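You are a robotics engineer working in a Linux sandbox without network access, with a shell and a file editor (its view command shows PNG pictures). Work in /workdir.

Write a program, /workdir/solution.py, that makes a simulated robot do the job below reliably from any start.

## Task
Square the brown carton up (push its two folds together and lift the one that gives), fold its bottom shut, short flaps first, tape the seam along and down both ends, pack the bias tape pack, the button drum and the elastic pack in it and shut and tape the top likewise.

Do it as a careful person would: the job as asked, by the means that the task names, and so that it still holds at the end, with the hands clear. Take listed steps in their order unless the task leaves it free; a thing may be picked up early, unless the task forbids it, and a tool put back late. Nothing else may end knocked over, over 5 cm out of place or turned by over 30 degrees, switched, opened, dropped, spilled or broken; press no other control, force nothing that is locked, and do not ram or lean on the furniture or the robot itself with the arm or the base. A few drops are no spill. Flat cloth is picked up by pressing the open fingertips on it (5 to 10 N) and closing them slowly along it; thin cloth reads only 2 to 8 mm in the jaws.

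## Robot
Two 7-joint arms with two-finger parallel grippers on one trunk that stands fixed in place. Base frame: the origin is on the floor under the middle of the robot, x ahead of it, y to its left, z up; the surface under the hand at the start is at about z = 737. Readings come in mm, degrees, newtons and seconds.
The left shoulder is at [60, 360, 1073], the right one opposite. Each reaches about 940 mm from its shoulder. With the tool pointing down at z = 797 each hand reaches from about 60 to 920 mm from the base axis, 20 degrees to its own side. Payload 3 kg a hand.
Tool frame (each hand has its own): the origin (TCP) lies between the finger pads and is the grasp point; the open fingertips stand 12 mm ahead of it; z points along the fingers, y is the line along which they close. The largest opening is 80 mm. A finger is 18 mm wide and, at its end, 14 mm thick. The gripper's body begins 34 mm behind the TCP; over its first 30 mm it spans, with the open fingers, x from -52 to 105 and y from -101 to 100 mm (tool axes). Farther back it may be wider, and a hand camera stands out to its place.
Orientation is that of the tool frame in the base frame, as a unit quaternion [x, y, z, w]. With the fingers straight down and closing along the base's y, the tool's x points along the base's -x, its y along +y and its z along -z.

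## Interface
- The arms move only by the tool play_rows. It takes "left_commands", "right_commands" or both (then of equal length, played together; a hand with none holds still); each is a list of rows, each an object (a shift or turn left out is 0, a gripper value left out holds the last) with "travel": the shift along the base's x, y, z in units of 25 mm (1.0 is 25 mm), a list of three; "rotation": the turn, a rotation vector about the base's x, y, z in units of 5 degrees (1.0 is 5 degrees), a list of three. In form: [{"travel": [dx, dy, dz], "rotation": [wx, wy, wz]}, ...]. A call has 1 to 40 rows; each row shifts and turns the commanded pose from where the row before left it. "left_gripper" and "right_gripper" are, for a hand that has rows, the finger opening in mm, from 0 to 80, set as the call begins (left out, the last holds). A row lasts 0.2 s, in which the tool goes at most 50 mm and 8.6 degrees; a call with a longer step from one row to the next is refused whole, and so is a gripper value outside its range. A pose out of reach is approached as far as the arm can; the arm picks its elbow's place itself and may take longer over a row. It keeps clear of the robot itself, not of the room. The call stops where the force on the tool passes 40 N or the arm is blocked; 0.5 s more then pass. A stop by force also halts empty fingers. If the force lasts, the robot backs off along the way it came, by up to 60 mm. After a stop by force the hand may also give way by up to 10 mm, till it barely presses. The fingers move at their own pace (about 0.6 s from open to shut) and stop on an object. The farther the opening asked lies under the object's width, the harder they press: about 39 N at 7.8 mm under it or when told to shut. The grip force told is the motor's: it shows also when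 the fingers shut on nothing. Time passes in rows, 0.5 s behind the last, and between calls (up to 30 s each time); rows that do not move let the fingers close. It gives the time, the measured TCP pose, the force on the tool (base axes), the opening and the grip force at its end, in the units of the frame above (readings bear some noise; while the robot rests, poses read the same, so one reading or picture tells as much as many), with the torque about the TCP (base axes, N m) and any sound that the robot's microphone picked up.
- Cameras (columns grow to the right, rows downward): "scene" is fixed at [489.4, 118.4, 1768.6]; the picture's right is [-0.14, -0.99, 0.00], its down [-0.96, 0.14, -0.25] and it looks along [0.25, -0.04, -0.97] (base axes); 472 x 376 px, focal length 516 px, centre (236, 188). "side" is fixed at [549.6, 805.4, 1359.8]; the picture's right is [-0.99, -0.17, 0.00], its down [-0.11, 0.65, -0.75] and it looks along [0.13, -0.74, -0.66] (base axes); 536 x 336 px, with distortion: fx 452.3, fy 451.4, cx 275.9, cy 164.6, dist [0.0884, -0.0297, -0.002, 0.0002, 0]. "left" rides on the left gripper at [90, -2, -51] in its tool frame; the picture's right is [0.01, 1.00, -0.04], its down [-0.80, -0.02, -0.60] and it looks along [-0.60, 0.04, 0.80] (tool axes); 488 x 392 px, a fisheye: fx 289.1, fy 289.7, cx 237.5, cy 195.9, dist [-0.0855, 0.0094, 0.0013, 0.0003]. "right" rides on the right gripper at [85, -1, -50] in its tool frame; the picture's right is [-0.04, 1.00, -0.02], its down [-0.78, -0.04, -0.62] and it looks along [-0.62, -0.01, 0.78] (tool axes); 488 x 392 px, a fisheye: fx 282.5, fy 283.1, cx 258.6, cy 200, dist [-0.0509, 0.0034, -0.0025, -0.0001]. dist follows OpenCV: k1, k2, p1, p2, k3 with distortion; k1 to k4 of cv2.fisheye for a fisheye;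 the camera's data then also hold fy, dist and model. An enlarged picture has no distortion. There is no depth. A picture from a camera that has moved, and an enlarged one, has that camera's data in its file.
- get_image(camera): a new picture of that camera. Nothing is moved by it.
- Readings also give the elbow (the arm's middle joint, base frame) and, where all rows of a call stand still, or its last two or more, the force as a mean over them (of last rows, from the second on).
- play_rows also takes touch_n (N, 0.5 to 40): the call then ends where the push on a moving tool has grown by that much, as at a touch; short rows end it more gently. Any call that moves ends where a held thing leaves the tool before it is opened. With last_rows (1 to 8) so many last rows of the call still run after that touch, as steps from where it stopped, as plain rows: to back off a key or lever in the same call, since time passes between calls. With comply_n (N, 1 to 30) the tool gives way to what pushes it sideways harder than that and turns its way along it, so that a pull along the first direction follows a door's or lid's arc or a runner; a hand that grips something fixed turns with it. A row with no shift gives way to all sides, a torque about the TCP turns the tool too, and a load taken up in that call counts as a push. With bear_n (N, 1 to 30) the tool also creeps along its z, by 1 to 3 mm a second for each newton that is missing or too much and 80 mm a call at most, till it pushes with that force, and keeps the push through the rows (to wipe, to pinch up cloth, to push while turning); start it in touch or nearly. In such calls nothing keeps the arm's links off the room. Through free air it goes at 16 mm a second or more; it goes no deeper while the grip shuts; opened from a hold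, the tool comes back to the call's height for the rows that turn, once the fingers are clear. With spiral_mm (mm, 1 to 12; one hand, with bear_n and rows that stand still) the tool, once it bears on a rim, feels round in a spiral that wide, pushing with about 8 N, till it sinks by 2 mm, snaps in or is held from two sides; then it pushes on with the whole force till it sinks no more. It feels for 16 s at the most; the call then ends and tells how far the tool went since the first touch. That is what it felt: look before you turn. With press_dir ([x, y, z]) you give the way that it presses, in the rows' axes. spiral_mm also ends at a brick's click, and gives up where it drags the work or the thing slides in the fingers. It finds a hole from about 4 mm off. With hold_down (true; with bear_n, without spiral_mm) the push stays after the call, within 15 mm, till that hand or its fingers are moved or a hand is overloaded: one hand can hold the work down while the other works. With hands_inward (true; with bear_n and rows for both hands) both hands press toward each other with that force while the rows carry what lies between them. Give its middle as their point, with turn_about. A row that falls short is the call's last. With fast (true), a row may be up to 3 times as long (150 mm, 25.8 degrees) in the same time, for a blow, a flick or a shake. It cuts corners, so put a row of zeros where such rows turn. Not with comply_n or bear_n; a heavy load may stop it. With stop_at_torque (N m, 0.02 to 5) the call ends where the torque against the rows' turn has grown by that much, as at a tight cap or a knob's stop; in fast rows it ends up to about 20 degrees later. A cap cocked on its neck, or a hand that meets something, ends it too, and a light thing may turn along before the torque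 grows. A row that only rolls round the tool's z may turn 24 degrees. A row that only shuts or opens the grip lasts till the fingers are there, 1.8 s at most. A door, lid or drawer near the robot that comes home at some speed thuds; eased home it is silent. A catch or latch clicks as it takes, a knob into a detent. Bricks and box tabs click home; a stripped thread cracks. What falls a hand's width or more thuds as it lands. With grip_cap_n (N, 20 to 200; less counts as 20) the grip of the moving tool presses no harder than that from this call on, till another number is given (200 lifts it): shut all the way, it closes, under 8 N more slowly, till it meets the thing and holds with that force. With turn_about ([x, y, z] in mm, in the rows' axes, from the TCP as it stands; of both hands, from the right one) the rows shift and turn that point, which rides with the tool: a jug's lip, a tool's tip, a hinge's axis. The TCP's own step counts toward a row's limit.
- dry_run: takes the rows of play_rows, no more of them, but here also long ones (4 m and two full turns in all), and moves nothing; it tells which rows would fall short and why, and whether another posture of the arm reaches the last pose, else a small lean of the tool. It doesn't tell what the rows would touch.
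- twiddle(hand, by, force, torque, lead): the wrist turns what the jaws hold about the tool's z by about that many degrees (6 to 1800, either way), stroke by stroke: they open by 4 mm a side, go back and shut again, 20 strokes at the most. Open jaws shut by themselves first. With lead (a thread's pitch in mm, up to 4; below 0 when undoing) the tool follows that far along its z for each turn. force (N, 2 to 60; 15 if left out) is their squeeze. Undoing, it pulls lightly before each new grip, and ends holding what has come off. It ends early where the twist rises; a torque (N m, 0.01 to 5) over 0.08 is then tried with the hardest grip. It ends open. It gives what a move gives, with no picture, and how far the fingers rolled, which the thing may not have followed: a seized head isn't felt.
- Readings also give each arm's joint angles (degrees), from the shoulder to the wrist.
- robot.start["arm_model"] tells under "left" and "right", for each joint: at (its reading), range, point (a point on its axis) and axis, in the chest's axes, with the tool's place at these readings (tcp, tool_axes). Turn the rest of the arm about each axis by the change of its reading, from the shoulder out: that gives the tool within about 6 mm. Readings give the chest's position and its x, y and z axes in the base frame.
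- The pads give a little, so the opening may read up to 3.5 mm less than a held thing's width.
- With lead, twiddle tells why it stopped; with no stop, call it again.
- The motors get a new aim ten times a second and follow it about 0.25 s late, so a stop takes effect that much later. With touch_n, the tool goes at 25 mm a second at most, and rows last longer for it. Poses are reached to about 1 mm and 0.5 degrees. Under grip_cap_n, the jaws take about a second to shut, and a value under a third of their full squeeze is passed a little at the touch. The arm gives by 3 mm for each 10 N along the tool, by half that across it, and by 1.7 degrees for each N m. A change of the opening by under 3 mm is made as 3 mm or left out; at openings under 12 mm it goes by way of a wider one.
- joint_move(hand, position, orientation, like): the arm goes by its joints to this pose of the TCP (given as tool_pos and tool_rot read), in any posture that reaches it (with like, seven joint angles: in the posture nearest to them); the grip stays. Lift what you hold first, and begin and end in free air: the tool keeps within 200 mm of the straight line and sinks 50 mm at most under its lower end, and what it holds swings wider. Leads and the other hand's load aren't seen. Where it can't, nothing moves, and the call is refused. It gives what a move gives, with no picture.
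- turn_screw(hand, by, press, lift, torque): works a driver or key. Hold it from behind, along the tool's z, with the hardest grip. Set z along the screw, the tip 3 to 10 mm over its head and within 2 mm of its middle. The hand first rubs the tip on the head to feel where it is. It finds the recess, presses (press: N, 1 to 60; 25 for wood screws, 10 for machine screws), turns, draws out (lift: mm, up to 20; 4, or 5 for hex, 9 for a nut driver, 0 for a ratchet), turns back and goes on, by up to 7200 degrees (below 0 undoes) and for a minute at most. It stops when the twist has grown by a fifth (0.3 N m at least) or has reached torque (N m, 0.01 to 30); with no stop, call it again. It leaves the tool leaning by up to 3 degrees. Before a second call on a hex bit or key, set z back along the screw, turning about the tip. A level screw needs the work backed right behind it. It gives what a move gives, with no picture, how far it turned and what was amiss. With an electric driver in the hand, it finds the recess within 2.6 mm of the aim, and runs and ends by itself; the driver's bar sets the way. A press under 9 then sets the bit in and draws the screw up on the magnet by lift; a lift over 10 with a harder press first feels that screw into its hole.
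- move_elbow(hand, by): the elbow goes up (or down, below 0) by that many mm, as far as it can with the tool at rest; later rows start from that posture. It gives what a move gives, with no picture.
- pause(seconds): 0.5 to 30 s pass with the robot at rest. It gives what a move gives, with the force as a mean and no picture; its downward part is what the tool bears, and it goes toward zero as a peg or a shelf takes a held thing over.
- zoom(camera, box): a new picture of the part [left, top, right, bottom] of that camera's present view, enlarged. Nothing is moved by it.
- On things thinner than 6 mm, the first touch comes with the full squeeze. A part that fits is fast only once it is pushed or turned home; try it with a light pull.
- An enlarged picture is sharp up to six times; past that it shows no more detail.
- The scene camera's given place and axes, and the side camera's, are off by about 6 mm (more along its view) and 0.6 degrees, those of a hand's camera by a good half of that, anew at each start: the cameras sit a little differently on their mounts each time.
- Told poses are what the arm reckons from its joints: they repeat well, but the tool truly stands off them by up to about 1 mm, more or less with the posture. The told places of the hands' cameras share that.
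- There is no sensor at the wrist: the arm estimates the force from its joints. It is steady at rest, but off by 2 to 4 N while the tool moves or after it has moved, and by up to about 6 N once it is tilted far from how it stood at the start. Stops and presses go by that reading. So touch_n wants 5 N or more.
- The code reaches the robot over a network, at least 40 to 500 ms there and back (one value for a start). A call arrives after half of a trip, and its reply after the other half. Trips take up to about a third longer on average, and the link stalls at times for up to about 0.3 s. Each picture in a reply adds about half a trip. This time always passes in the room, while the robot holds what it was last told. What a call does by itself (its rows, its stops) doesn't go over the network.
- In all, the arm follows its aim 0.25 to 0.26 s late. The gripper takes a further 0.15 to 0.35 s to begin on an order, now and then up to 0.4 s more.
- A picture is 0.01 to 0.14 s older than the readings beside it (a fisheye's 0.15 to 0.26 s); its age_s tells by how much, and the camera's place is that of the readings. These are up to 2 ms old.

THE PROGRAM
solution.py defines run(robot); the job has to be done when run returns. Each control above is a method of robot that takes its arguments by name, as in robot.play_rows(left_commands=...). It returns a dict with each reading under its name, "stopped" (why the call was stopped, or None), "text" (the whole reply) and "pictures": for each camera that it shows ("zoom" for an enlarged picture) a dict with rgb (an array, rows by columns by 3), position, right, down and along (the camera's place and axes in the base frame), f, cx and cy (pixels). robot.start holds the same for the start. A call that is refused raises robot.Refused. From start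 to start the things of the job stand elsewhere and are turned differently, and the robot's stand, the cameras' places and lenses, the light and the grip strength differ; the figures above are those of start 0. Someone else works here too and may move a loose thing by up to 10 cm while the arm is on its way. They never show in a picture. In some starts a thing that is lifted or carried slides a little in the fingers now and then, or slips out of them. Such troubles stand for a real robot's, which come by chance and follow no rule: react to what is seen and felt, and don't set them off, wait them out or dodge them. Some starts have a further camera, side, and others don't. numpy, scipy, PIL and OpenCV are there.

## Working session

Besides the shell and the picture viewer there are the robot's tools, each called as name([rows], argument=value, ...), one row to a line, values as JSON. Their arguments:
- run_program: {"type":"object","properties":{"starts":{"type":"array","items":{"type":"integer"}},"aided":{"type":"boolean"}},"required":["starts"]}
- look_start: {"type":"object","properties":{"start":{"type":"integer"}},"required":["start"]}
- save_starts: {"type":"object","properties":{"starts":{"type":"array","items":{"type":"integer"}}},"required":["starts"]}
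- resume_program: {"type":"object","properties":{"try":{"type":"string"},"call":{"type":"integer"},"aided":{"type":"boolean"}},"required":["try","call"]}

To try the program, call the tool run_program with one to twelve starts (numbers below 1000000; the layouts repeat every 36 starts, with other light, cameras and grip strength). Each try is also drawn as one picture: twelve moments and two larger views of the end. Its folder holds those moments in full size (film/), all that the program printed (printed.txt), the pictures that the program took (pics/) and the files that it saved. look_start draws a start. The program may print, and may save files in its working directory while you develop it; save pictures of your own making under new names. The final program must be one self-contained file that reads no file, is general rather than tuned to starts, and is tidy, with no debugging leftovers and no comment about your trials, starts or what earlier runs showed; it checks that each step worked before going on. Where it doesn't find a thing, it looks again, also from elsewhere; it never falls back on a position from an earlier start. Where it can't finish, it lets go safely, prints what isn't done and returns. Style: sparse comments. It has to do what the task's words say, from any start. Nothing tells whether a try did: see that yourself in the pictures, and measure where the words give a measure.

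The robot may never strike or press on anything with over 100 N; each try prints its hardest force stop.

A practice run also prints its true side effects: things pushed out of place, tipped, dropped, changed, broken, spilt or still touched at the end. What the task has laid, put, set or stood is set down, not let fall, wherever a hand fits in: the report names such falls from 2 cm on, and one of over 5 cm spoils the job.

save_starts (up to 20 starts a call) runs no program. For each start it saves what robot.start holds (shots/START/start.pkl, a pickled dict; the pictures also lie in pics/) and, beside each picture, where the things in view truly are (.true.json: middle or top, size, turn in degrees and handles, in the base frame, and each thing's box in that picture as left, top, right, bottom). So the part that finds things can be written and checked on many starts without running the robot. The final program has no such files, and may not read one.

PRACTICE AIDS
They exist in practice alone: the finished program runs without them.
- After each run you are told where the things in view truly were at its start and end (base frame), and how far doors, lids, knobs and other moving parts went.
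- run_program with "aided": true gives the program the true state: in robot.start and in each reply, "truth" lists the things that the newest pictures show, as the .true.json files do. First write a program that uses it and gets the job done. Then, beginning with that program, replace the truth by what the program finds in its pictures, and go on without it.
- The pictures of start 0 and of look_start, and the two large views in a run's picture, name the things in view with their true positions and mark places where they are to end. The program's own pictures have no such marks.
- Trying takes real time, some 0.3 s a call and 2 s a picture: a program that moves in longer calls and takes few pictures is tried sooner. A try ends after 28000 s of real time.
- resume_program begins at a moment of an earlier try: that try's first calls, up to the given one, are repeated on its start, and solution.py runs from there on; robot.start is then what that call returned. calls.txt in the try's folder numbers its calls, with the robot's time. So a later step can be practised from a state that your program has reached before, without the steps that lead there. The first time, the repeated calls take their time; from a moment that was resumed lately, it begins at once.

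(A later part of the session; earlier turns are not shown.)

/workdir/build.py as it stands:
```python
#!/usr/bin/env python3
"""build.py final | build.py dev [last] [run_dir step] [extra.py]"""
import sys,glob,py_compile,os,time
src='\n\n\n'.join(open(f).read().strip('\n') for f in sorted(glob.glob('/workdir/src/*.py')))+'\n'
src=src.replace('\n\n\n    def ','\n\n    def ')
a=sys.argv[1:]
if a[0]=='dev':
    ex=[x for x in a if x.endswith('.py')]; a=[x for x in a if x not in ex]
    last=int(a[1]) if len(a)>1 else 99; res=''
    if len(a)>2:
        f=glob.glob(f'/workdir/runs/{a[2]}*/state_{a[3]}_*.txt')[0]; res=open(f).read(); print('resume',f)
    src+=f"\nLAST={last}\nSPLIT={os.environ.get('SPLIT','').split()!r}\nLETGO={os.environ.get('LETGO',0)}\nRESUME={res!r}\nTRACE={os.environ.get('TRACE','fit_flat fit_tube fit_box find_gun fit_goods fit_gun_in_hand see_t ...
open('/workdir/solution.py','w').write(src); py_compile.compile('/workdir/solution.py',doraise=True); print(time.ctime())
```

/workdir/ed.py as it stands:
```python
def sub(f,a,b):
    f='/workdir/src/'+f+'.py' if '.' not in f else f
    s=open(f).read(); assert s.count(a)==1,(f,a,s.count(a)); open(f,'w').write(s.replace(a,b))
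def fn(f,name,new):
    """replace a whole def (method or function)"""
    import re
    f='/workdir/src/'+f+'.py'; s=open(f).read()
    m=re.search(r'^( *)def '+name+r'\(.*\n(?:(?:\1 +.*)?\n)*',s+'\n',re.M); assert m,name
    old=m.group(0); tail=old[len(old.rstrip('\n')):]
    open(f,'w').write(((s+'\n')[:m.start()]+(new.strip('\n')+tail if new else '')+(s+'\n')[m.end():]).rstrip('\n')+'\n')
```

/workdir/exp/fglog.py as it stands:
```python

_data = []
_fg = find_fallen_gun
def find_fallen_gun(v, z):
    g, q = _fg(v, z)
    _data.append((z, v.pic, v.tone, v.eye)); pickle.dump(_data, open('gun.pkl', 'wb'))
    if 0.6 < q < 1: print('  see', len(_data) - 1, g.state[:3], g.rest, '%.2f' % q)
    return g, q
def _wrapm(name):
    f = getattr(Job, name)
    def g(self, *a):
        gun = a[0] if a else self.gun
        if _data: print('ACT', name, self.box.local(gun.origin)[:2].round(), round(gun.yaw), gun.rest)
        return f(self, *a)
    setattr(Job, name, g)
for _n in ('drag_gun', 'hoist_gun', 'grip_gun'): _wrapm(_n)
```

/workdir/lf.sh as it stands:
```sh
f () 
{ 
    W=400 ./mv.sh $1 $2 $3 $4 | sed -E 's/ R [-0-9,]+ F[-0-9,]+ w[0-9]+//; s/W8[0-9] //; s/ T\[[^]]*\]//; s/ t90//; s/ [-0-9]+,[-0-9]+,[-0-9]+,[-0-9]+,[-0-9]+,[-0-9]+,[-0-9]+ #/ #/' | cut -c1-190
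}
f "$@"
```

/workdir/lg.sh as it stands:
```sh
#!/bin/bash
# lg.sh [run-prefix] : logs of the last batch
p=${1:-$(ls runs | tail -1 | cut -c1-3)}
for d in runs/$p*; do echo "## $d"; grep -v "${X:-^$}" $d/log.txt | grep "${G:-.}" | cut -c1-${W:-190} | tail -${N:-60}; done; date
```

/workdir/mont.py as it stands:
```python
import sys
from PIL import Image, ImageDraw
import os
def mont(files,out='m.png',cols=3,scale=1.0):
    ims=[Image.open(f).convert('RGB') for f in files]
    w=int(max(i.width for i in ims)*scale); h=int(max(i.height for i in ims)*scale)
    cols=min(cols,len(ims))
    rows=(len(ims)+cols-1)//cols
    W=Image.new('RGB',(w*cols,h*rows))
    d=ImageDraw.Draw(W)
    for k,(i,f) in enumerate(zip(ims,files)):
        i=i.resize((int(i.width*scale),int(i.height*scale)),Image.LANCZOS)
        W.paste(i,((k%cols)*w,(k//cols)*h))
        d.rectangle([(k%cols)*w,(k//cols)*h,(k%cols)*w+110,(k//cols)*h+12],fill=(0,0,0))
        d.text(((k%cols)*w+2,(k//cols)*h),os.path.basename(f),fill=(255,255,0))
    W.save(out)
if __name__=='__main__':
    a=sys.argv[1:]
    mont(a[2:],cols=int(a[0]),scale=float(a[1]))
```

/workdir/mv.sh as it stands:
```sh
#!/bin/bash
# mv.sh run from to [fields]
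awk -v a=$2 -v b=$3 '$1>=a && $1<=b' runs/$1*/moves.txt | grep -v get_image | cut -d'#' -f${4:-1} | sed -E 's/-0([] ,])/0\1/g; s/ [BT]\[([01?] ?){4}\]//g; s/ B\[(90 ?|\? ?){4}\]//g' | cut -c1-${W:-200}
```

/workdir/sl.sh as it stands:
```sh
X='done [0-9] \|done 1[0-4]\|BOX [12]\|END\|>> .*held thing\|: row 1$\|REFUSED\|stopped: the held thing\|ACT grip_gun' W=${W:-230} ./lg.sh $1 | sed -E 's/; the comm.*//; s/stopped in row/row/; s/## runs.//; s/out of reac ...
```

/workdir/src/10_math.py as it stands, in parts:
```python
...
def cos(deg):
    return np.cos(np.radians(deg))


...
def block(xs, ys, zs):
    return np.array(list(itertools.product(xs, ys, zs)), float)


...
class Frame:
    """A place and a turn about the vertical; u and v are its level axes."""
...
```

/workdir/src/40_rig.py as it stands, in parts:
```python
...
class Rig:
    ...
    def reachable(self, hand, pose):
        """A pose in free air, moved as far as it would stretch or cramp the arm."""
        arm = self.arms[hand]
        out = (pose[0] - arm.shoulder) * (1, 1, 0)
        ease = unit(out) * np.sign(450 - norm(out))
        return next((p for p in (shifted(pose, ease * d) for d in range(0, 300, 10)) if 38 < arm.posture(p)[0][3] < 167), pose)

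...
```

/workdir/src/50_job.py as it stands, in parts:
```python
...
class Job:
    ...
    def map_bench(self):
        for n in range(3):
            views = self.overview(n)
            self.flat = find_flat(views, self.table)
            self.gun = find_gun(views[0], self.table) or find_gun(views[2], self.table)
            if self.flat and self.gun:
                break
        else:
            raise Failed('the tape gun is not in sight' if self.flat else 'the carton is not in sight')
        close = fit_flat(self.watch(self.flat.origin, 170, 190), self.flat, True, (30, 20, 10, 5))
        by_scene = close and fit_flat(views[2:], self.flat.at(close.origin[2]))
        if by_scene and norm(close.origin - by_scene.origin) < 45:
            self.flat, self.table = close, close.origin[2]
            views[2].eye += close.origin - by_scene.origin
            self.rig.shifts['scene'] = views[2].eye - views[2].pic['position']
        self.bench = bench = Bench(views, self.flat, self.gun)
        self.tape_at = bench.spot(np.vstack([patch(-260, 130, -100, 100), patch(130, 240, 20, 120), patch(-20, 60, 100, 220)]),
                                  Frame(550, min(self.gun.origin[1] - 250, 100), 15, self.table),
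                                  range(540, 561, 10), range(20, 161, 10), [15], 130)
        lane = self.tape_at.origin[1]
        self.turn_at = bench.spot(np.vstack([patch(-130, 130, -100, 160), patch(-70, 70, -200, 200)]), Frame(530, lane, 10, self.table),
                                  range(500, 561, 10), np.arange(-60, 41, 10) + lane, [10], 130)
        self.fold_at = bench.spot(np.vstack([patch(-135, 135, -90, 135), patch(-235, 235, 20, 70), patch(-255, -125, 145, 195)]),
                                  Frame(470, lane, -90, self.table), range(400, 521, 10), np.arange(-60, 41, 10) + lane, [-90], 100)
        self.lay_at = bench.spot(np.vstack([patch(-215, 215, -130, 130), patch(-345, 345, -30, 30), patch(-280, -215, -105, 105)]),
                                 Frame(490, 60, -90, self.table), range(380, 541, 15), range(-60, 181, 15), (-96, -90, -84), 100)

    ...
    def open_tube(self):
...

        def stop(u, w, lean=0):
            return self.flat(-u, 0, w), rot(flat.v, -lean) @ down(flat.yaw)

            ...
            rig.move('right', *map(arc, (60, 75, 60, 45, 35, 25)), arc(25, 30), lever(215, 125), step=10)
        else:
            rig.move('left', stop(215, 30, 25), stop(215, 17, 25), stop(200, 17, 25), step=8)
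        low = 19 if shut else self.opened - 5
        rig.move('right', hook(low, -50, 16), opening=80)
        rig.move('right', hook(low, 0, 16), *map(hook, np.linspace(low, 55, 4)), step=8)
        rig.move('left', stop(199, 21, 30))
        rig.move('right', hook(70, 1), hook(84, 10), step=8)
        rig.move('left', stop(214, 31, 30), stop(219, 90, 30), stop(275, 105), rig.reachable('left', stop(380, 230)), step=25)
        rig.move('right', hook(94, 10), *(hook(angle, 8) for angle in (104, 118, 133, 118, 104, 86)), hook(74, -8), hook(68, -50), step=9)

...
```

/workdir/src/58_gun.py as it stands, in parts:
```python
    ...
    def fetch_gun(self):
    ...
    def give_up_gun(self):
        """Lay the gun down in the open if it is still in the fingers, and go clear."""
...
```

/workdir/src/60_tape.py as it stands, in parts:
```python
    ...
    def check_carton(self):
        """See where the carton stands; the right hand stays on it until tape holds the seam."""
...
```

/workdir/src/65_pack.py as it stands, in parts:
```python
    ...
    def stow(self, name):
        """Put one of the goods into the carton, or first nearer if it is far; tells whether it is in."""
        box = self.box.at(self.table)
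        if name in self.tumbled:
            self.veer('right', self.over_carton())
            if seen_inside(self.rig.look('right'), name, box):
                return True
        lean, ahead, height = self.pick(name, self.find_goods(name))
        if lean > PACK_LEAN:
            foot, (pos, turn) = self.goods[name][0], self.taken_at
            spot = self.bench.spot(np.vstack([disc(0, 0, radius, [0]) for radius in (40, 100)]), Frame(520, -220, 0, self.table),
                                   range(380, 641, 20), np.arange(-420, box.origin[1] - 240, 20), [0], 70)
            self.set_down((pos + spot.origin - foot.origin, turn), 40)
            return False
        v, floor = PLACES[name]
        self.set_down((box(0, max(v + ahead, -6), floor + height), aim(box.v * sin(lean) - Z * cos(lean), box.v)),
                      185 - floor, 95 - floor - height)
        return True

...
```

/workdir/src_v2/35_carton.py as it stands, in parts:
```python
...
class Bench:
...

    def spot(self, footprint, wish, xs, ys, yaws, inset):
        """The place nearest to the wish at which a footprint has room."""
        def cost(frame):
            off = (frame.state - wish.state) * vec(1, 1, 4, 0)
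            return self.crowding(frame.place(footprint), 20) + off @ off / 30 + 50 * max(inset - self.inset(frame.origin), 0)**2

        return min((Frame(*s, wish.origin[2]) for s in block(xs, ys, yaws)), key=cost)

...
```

```bash
cd /workdir && bash sl.sh 094 | awk '!s[substr($0,index($0," "))]++' | head -50; bash lf.sh 094_start61 48 56 1,2 | cut -c1-200; grep -h "^55 " runs/094_start61/moves.txt | cut -d'#' -f2
```

```text
094_start53
244 button drum stopped: row 4 (right hand): the held thing left the tool
094_start61
55 >> open_tube left hand OOR: row 12 (row 12: joint 5, 6 at its end; short by 24.0 mm and 0.0 degrees)
55 Squaring stopped: a pose is out of reach
57 >> lift_hands left hand OOR: row 1 (row 1: joint 5, 6 at its end; short by 16.0 mm and 1.0 degrees)
95 >> open_tube left hand OOR: row 12 (row 12: joint 5, 6 at its end; short by 22.0 mm and 1.0 degrees)
97 >> lift_hands left hand OOR: row 1 (row 1: joint 5, 6 at its end; short by 22.0 mm and 0.0 degrees)
145 >> open_tube row 4 (left hand): the arm was blocked (arm near the robot's body)
146 Squaring stopped: row 4 (left hand): the arm was blocked (arm near the robot's body)
148 >> lift_hands row 2 (left hand): the arm was blocked (arm near the robot's body)
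148 FAILED 2 square the carton up Failed("row 2 (left hand): the arm was blocked (arm near the robot's body)
094_start77
094_start84
094_start89
094_start90
263 elastic pack stopped: row 4 (right hand): the held thing left the tool
340 Taping stopped: row 4 (left hand): the held thing left the tool
094_start92
314 Taping stopped: the tape gun has left its place in the fingers
385 Taping stopped: the tape gun has slid in the fingers
094_start93
094_start94
094_start95
257 button drum stopped: row 6 (right hand): the held thing left the tool
094_start96
094_start97
55 >> open_tube left hand OOR: row 12 (row 12: joint 5, 6 at its end; short by 25.0 mm and 0.0 degrees)
57 >> lift_hands left hand OOR: row 1 (row 1: joint 5, 6 at its end; short by 17.0 mm and 1.0 degrees)
105 >> open_tube row 5 (left hand): the arm was blocked (arm near the robot's body)
106 Squaring stopped: row 5 (left hand): the arm was blocked (arm near the robot's body)
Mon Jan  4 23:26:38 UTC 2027
48 open_tube L 357,227,744 F-1,5,0 w40 W45 flat 381,32,734 y-84 t0  # 25,20,0,164,2,-4,-61 35,5,0,154,0,22,-61 
49 open_tube L 356,233,749 F-1,2,-1 w40 W45 flat 381,36,738 y-84 t1  # -34,34,30,167,-28,-18,-65 35,5,0,154,0,22,-60 
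50 open_tube L 356,232,749 F-1,-1,0 w40 W23 flat 382,35,734 y-84 t0  # -34,34,30,167,-28,-18,-65 28,0,0,158,0,22,-69 
51 open_tube L 356,232,749 F-1,-1,0 w40 W23 flat 382,35,734 y-84 t0  # -34,34,30,167,-28,-18,-65 32,6,6,155,37,16,-4 
52 open_tube L 356,234,750 F-2,2,4 w40 W55 flat 381,37,734 y-84 t0  # -35,34,31,167,-29,-18,-65 44,6,1,150,29,20,11 
53 open_tube L 356,231,754 F-2,0,0 w40 W55 flat 382,39,734 y-83 t0  # -43,38,33,166,-34,-18,-66 44,6,1,149,29,20,11 
54 open_tube L 357,236,753 F-4,15,0 w40 flat 382,37,734 y-83 t0  # -46,38,34,166,-36,-17,-66 47,7,2,142,22,23,23 
55 open_tube L 359,355,892 F-1,-2,0 w40 flat 383,37,734 y-83 t0 left hand out of reach, approached as far as the arm can: row 12 (row 12: joint 5, 6 at its end (1 is at the shoulder); short 
56 square L 360,356,891 F-1,-1,0 w40 W35 flat 372,92,734 y-84 t0  # 54,10,-58,143,-165,-33,80 43,2,1,150,25,23,15 
 54,10,-58,143,-165,-33,80 47,8,3,142,23,23,23 
```

```bash
cd /workdir && cat > e1.py <<'E'
from ed import *
sub('35_carton','def spot(self, footprint, wish, xs, ys, yaws, inset):','def spot(self, footprint, wish, states, inset):')
sub('35_carton','for s in block(xs, ys, yaws))','for s in states)')
sub('50_job','range(540, 561, 10), range(20, 161, 10), [15], 130)','block(range(540, 561, 10), range(20, 161, 10), [15]), 130)')
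sub('50_job','range(500, 561, 10), np.arange(-60, 41, 10) + lane, [10], 130)','block(range(500, 561, 10), lanes, [10]), 130)')
sub('50_job','range(400, 521, 10), np.arange(-60, 41, 10) + lane, [-90], 100)','''block(range(400, 521, 10), lanes, [-90]), 100)
        uncramped = [s for s in block(range(380, 541, 15), range(-60, 181, 15), (-96, -90, -84)) if s[0] - 200 * cos(s[2]) > 390]''')
sub('50_job','range(380, 541, 15), range(-60, 181, 15), (-96, -90, -84), 100)','uncramped, 100)')
sub('50_job','lane = self.tape_at.origin[1]','lanes = self.tape_at.origin[1] + np.arange(-60, 41, 10)')
sub('50_job','Frame(530, lane, 10,','Frame(530, lanes[6], 10,')
sub('50_job','Frame(470, lane, -90,','Frame(470, lanes[6], -90,')
sub('50_job','lanes = self.tape_at.origin[1] + np.arange(-60, 41, 10)','lane = self.tape_at.origin[1]\n        lanes = lane + np.arange(-60, 41, 10)')
sub('50_job','Frame(530, lanes[6], 10,','Frame(530, lane, 10,')
sub('50_job','Frame(470, lanes[6], -90,','Frame(470, lane, -90,')
sub('65_pack','range(380, 641, 20), np.arange(-420, box.origin[1] - 240, 20), [0], 70)','block(range(380, 641, 20), np.arange(-420, box.origin[1] - 240, 20), [0]), 70)')
sub('50_job','''        def stop(u, w, lean=0):
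            return self.flat(-u, 0, w)''','''        def stop(u, w, lean=0, v=0):
            return self.flat(-u, v, w)''')
sub('50_job',"stop(219, 90, 30), stop(275, 105), rig.reachable('left', stop(380, 230)), step=25)","stop(219, 90, 30, 50), stop(310, 230, 30, 110), step=25)")
E
PYTHONPATH=$PYTHONPATH:. python3 e1.py && TRACE=none ./build.py dev 4; python3 mont.py 3 0.62 runs/094*/ends.png
```

```text
Mon Jan  4 23:26:51 2027
```

View /workdir/m.png

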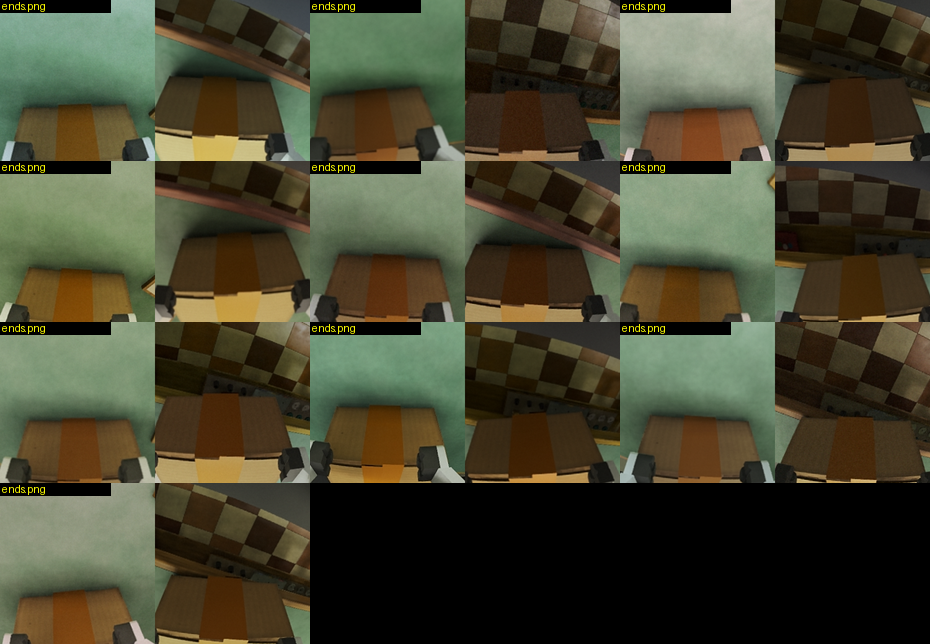

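run_program(starts=[97,44,37], aided=true)

```text
start 97: the program ran to its end; ended at 166 s after 75 calls; force stops 0; side effects: none; picture: runs/095_start97/film.png
truly, at the start (base frame, mm): bias tape pack middle [564.0, -368.0, 759.0], turned -125.0 degrees; brown carton inside top [608.0, 36.0, 810.0], turned -176.0 degrees; button drum middle [524.0, -283.0, 760.0], turned -93.0 degrees; elastic pack middle [632.0, -306.0, 758.0], turned 22.0 degrees; brown carton front bottom flap middle [605.0, 80.0, 734.0], turned to 0.0 degrees (shut 90.0, open 0.0); brown carton left bottom flap middle [640.0, 79.0, 740.0], turned to 0.0 degrees (shut 90.0, open 0.0); brown carton back bottom flap middle [455.0, 71.0, 743.0], turned to 0.0 degrees (shut 90.0, open 0.0); order board middle [563.0, -326.0, 738.0], turned -105.0 degrees; small yellow t-shirt middle [555.0, -570.0, 784.0], its own corners (two of the hem, then the upper outer ends) [[542.0, -649.0, 753.0], [550.0, -576.0, 753.0], [662.0, -544.0, 753.0], [468.0, -607.0, 753.0]], the middle of its top edge [596.0, -493.0, 757.0], 21% lying open; brown carton left wall middle [646.0, -6.0, 740.0], turned to 2.0 degrees (shut 90.0, open 0.0); brown carton back wall middle [461.0, -18.0, 743.0], turned to 178.0 degrees (shut 90.0, open 0.0); dark willow basket middle [563.0, -575.0, 769.0], turned -13.0 degrees; red tape gun middle [655.0, 319.0, 761.0], turned 0.0 degrees; brown carton left top flap middle [651.0, -91.0, 740.0], turned to 0.0 degrees (shut 90.0, open 0.0); brown carton front top flap middle [616.0, -97.0, 734.0], turned to 0.0 degrees (shut 90.0, open 0.0); brown carton back top flap middle [467.0, -107.0, 743.0], turned to 0.0 degrees (shut 90.0, open 0.0)
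truly, at the end (base frame, mm): brown carton middle [321.0, 12.0, 858.0], turned -90.0 degrees; bias tape pack middle [564.0, -368.0, 759.0], turned -125.0 degrees; brown carton inside top [398.0, 12.0, 903.0], turned -90.0 degrees; button drum middle [524.0, -283.0, 760.0], turned -93.0 degrees; elastic pack middle [632.0, -306.0, 758.0], turned 22.0 degrees; brown carton left bottom flap middle [399.0, 122.0, 943.0], turned to 0.4 degrees (shut 90.0, open 0.0); brown carton right bottom flap middle [397.0, -101.0, 943.0], turned to -0.0 degrees (shut 90.0, open 0.0); brown carton left wall middle [399.0, 122.0, 858.0], turned to 88.9 degrees (shut 90.0, open 0.0); brown carton right wall middle [397.0, -101.0, 858.0], turned to 88.9 degrees (shut 90.0, open 0.0); brown carton back bottom flap middle [475.0, 8.0, 947.0], turned to 0.0 degrees (shut 90.0, open 0.0); brown carton front bottom flap middle [321.0, 12.0, 947.0], turned to 0.1 degrees (shut 90.0, open 0.0); brown carton right top flap middle [397.0, -102.0, 773.0], turned to -0.1 degrees (shut 90.0, open 0.0); brown carton left top flap middle [399.0, 122.0, 773.0], turned to 0.0 degrees (shut 90.0, open 0.0); brown carton back wall middle [475.0, 8.0, 858.0], turned to 91.1 degrees (shut 90.0, open 0.0); order board middle [563.0, -326.0, 738.0], turned -105.0 degrees; brown carton back top flap middle [474.0, 8.0, 769.0], turned to 0.5 degrees (shut 90.0, open 0.0)
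truly, parts that move: brown carton front bottom flap turns from 90 (shut) to 0 (open) degrees: 0 at the start, 0 to 0.1 on the way, 0.1 at the end; brown carton left bottom flap turns from 90 (shut) to 0 (open) degrees: 0 at the start, 0 to 0.4 on the way, 0.4 at the end; brown carton back bottom flap turns from 90 (shut) to 0 (open) degrees: 0 at the start, 0 to 0 on the way, 0 at the end; brown carton left wall turns from 90 (shut) to 0 (open) degrees: 2 at the start, 2 to 91.3 on the way, 88.9 at the end; brown carton back wall turns from 90 (shut) to 0 (open) degrees: 178 at the start, 88.7 to 178 on the way, 91.1 at the end; brown carton left top flap turns from 90 (shut) to 0 (open) degrees: 0 at the start, 0 to 0 on the way, 0 at the end; brown carton front top flap turns from 90 (shut) to 0 (open) degrees: 0 at the start, -0.3 to 0.1 on the way, 0.1 at the end; brown carton back top flap turns from 90 (shut) to 0 (open) degrees: 0 at the start, 0 to 0.8 on the way, 0.5 at the end

start 44: the program ran to its end; ended at 156 s after 74 calls; force stops 0; side effects: none; picture: runs/095_start44/film.png
truly, at the start (base frame, mm): bias tape pack middle [611.0, -93.0, 761.0], turned -155.0 degrees; brown carton inside top [593.0, 324.0, 814.0], turned -173.0 degrees; button drum middle [545.0, -29.0, 762.0], turned -135.0 degrees; elastic pack middle [642.0, 4.0, 760.0], turned 15.0 degrees; brown carton back bottom flap middle [439.0, 349.0, 746.0], turned to 0.0 degrees (shut 90.0, open 0.0); brown carton right bottom flap middle [404.0, 340.0, 739.0], turned to -0.0 degrees (shut 90.0, open 0.0); brown carton front bottom flap middle [587.0, 367.0, 737.0], turned to 0.0 degrees (shut 90.0, open 0.0); order board middle [609.0, -54.0, 741.0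], turned -71.0 degrees; red tape gun middle [594.0, 606.0, 764.0], turned -13.0 degrees; brown carton left bottom flap middle [623.0, 368.0, 743.0], turned to 0.0 degrees (shut 90.0, open 0.0); brown carton back wall middle [450.0, 261.0, 746.0], turned to 178.0 degrees (shut 90.0, open 0.0); brown carton left wall middle [633.0, 284.0, 743.0], turned to 2.0 degrees (shut 90.0, open 0.0); brown carton back top flap middle [461.0, 172.0, 746.0], turned to 0.0 degrees (shut 90.0, open 0.0); brown carton front top flap middle [610.0, 191.0, 737.0], turned to 0.0 degrees (shut 90.0, open 0.0); brown carton left top flap middle [644.0, 199.0, 743.0], turned to 0.0 degrees (shut 90.0, open 0.0); small yellow t-shirt middle [749.0, -293.0, 787.0], its own corners (two of the hem, then the upper outer ends) [[790.0, -360.0, 756.0], [749.0, -300.0, 756.0], [813.0, -203.0, 756.0], [707.0, -377.0, 756.0]], the middle of its top edge [730.0, -208.0, 760.0], 20% lying open
truly, at the end (base frame, mm): brown carton middle [321.0, 182.0, 862.0], turned -90.0 degrees; bias tape pack middle [616.0, -94.0, 761.0], turned -156.0 degrees; brown carton inside top [397.0, 182.0, 906.0], turned -90.0 degrees; button drum middle [552.0, -29.0, 762.0], turned -136.0 degrees; elastic pack middle [650.0, 3.0, 760.0], turned 14.0 degrees; brown carton left bottom flap middle [398.0, 293.0, 947.0], turned to 0.2 degrees (shut 90.0, open 0.0); brown carton right bottom flap middle [397.0, 69.0, 947.0], turned to -0.0 degrees (shut 90.0, open 0.0); brown carton left wall middle [398.0, 293.0, 862.0], turned to 89.3 degrees (shut 90.0, open 0.0); brown carton right wall middle [397.0, 69.0, 862.0], turned to 89.3 degrees (shut 90.0, open 0.0); brown carton front bottom flap middle [321.0, 182.0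, 950.0], turned to 0.1 degrees (shut 90.0, open 0.0); brown carton back bottom flap middle [474.0, 180.0, 950.0], turned to 0.0 degrees (shut 90.0, open 0.0); brown carton left top flap middle [398.0, 293.0, 777.0], turned to 0.0 degrees (shut 90.0, open 0.0); brown carton right top flap middle [397.0, 69.0, 777.0], turned to -0.1 degrees (shut 90.0, open 0.0); brown carton back wall middle [474.0, 180.0, 862.0], turned to 90.7 degrees (shut 90.0, open 0.0); brown carton front top flap middle [321.0, 182.0, 773.0], turned to 1.2 degrees (shut 90.0, open 0.0); brown carton back top flap middle [474.0, 180.0, 773.0], turned to 0.4 degrees (shut 90.0, open 0.0)
truly, parts that move: brown carton back bottom flap turns from 90 (shut) to 0 (open) degrees: 0 at the start, 0 to 0 on the way, 0 at the end; brown carton right bottom flap turns from 90 (shut) to 0 (open) degrees: -0 at the start, -0 to -0 on the way, -0 at the end; brown carton front bottom flap turns from 90 (shut) to 0 (open) degrees: 0 at the start, 0 to 0.1 on the way, 0.1 at the end; brown carton left bottom flap turns from 90 (shut) to 0 (open) degrees: 0 at the start, 0 to 0.4 on the way, 0.2 at the end; brown carton back wall turns from 90 (shut) to 0 (open) degrees: 178 at the start, 90.4 to 178 on the way, 90.7 at the end; brown carton left wall turns from 90 (shut) to 0 (open) degrees: 2 at the start, 2 to 89.6 on the way, 89.3 at the end; brown carton back top flap turns from 90 (shut) to 0 (open) degrees: 0 at the start, 0 to 0.5 on the way, 0.4 at the end; brown carton front top flap turns from 90 (shut) to 0 (open) degrees: 0 at the start, 0 to 1.2 on the way, 1.2 at the end

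start 37: the program ran to its end; ended at 124 s after 64 calls; force stops 0; side effects: none; picture: runs/095_start37/film.png
truly, at the start (base frame, mm): brown carton middle [611.0, 144.0, 749.0], turned -97.0 degrees; bias tape pack middle [610.0, -323.0, 774.0], turned -122.0 degrees; brown carton inside top [567.0, 149.0, 825.0], turned -97.0 degrees; button drum middle [553.0, -251.0, 775.0], turned 112.0 degrees; elastic pack middle [667.0, -256.0, 773.0], turned 54.0 degrees; red tape gun middle [578.0, 400.0, 776.0], turned 20.0 degrees; brown carton left wall middle [615.0, 178.0, 755.0], turned to 2.0 degrees (shut 90.0, open 0.0); brown carton left bottom flap middle [531.0, 188.0, 755.0], turned to 0.0 degrees (shut 90.0, open 0.0); brown carton left top flap middle [700.0, 169.0, 755.0], turned to 0.0 degrees (shut 90.0, open 0.0); brown carton front bottom flap middle [523.0, 154.0, 749.0], turned to 0.0 degrees (shut 90.0, open 0.0); brown carton front top flap middle [700.0, 133.0, 749.0], turned to 0.0 degrees (shut 90.0, open 0.0); order board middle [614.0, -286.0, 753.0], turned -92.0 degrees; brown carton back wall middle [594.0, -5.0, 758.0], turned to 178.0 degrees (shut 90.0, open 0.0); brown carton back bottom flap middle [506.0, 5.0, 758.0], turned to 0.0 degrees (shut 90.0, open 0.0); carton leaflet middle [874.0, 40.0, 880.0], turned -100.0 degrees; small yellow t-shirt middle [473.0, -529.0, 797.0], its own corners (two of the hem, then the upper outer ends) [[484.0, -608.0, 767.0], [470.0, -536.0, 767.0], [568.0, -473.0, 767.0], [401.0, -590.0, 767.0]], the middle of its top edge [490.0, -444.0, 771.0], 20% lying open
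truly, at the end (base frame, mm): brown carton middle [400.0, 73.0, 873.0], turned -91.0 degrees; bias tape pack middle [610.0, -323.0, 774.0], turned -122.0 degrees; brown carton inside top [477.0, 73.0, 918.0], turned -91.0 degrees; button drum middle [553.0, -251.0, 775.0], turned 112.0 degrees; elastic pack middle [667.0, -256.0, 773.0], turned 54.0 degrees; brown carton left bottom flap middle [478.0, 183.0, 958.0], turned to 0.0 degrees (shut 90.0, open 0.0); brown carton right bottom flap middle [476.0, -40.0, 958.0], turned to -0.0 degrees (shut 90.0, open 0.0); brown carton left wall middle [478.0, 183.0, 873.0], turned to 88.9 degrees (shut 90.0, open 0.0); brown carton right wall middle [476.0, -40.0, 873.0], turned to 88.9 degrees (shut 90.0, open 0.0); brown carton front bottom flap middle [400.0, 73.0, 962.0], turned to 0.1 degrees (shut 90.0, open 0.0); brown carton back bottom flap middle [554.0, 69.0, 962.0], turned to 0.0 degrees (shut 90.0, open 0.0); brown carton left top flap middle [478.0, 183.0, 789.0], turned to 0.0 degrees (shut 90.0, open 0.0); brown carton right top flap middle [476.0, -40.0, 789.0], turned to -0.0 degrees (shut 90.0, open 0.0); brown carton back wall middle [554.0, 69.0, 873.0], turned to 91.1 degrees (shut 90.0, open 0.0); red tape gun middle [578.0, 400.0, 776.0], turned 20.0 degrees; order board middle [614.0, -286.0, 753.0], turned -92.0 degrees
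truly, parts that move: brown carton left wall turns from 90 (shut) to 0 (open) degrees: 2 at the start, 2 to 91.5 on the way, 88.9 at the end; brown carton left bottom flap turns from 90 (shut) to 0 (open) degrees: 0 at the start, 0 to 0 on the way, 0 at the end; brown carton left top flap turns from 90 (shut) to 0 (open) degrees: 0 at the start, 0 to 0 on the way, 0 at the end; brown carton front bottom flap turns from 90 (shut) to 0 (open) degrees: 0 at the start, 0 to 0.1 on the way, 0.1 at the end; brown carton front top flap turns from 90 (shut) to 0 (open) degrees: 0 at the start, 0 to 2 on the way, 1.5 at the end; brown carton back wall turns from 90 (shut) to 0 (open) degrees: 178 at the start, 88.5 to 178 on the way, 91.1 at the end; brown carton back bottom flap turns from 90 (shut) to 0 (open) degrees: 0 at the start, 0 to 0 on the way, 0 at the end; brown carton back top flap turns from 90 (shut) to 0 (open) degrees: 0 at the start, -0.2 to 0 on the way, -0.2 at the end
```

```bash
cd /workdir && bash sl.sh 095; for r in 97 44 37; do awk '$2=="open_tube"' runs/095_start$r/moves.txt | tail -3 | head -2 | awk -F'#' '{split($1,a," "); print a[1],a[4],$2}'; done; cat exp/drop.py; sed -n '/Taping stopped/,$p' runs/094_start92/log.txt | cut -c1-100 | head -12;  bash lf.sh 094_start92 306 314 1,4 | sed -E 's/ box.*#/ #/'
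```

```text
095_start37
095_start44
095_start97
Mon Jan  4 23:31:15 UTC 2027
54 400,204,753  -48,42,49,159,-8,-3,-93 48,4,0,148,21,19,34 
55 518,301,963  -96,32,94,142,-3,44,-93 48,4,1,148,22,19,33 
53 398,386,758  -0,20,-10,151,64,37,-167 44,23,15,120,-1,27,63 
54 516,481,966  -4,4,-20,130,30,66,-137 44,23,15,120,-1,26,63 
43 403,161,769  -43,41,49,157,-19,-4,-77 26,-2,18,153,24,22,27 
44 521,258,978  -91,39,95,141,-14,44,-79 26,-2,18,152,25,22,27 

def extra(job):
    rig = job.rig; rnd = np.random.default_rng(int(job.table * 1000))
    rig.move('left', job.raised(shifted(rig.aims['left'], job.box.v * 120), 280))
    job.fetch_gun()
    for k in range(5):
        job.lift_hands(240, ['left']); job.veer('left', job.over_gun_home(200)); rig.move('left', job.over_gun_home(100))
        path = [job.over_gun_home(100)] + [job.roller(*p) for p in ((90, -44, 90, 225), (20, -44, 90, 150), (20, -44, 90, 120), (-40, 45, 90, 125), (-160, 45, 88))]
        s = rnd.choice([rnd.uniform(.4, 1), rnd.uniform(.6, 2), rnd.uniform(1, 4.4)]); i = int(s); f = s - i
        a, b = path[i], path[i + 1]
        end = a[0] + (b[0] - a[0]) * f, Rotation.from_rotvec(np.radians(rotvec(b[1] @ a[1].T) * f)).as_matrix() @ a[1]
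        try:
            rig.move('left', *path[1:i + 1], end, step=25, turn=6); job.check_hold(); rig.grip('left', 27); print('DROP at %.2f' % s)
        except Failed as e: print('SLIP', e)
        for attempt in range(2):
            try:
                job.give_up_gun(); job.fetch_gun(); break
            except Failed as e: print('STOPPED', e, [f.name for f in traceback.extract_tb(e.__traceback__)][1:])
        else: return
        print('RECOVERED', _spy.truth()[-25:])
[314 765s] Taping stopped: the tape gun has left its place in the fingers
[326 803s]   BOX 1 [1.1 0.2] 0.4 s-2.3
[334 818s] ACT grip_gun [ 99. 239.] -15 plate
[385 930s] Taping stopped: the tape gun has slid in the fingers
[396 967s] >> release_carton right hand out of reach, approached as far as the arm can: row 1
[401 973s]   BOX 2 [ 0.8 -0.5] 0.0 s-3.8
[409 987s] ACT grip_gun [205. 289.] -14 plate
[424 1022s] done 14 tape the top W88 B[90 ? 90 ?] T[90 90 90 90] front 406,12,795 y-166 t90 
[433 1039s] END real 1776 s
306 reach_handle L 638,589,777 F1,2,0 w56 # 
307 grip_gun L 638,589,776 F1,2,0 w30 # c-41,17,18 h48,-1,-11 piv18 pry11 M9,1,23
308 grip_gun L 656,592,777 F-4,2,1 w30 # c-27,17,14 h62,-1,-16 piv18 pry11 M3,-51,37
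309 grip_gun L 655,592,777 F-2,1,1 w22 # c-27,17,14 h62,0,-15 piv18 pry11 M-3,0,7
310 grip_gun L 637,588,876 F0,1,-5 w22 # c-27,17,14 h62,0,-15 piv18 pry10 M19,9,12
311 roll L 535,368,972 F-5,2,-4 w22 # c-28,17,14 h62,0,-15 piv18 pry11 M21,9,35
314 roll L 498,240,973 F-5,4,3 w34 # c-112,-37,38 h-24,-12,10 piv17 pry-15 M73,-12,124
```

```bash
cd /workdir && cat > e1.py <<'E'
from ed import *
sub('50_job',"stop(310, 230, 30, 110)","stop(370, 230, 10, 110)")
sub('exp/drop.py',"rnd.choice([rnd.uniform(.4, 1), rnd.uniform(.6, 2), rnd.uniform(1, 4.4)])","rnd.choice([rnd.uniform(.8, 2), rnd.uniform(1, 3.8)])")
sub('exp/drop.py',"job.give_up_gun(); job.fetch_gun()","job.give_up_gun(); job.check_carton(); job.fetch_gun()")
E
PYTHONPATH=$PYTHONPATH:. python3 e1.py && TRACE=none ./build.py dev 6 exp/fglog.py exp/drop.py
```

```text
Mon Jan  4 23:31:25 2027
```

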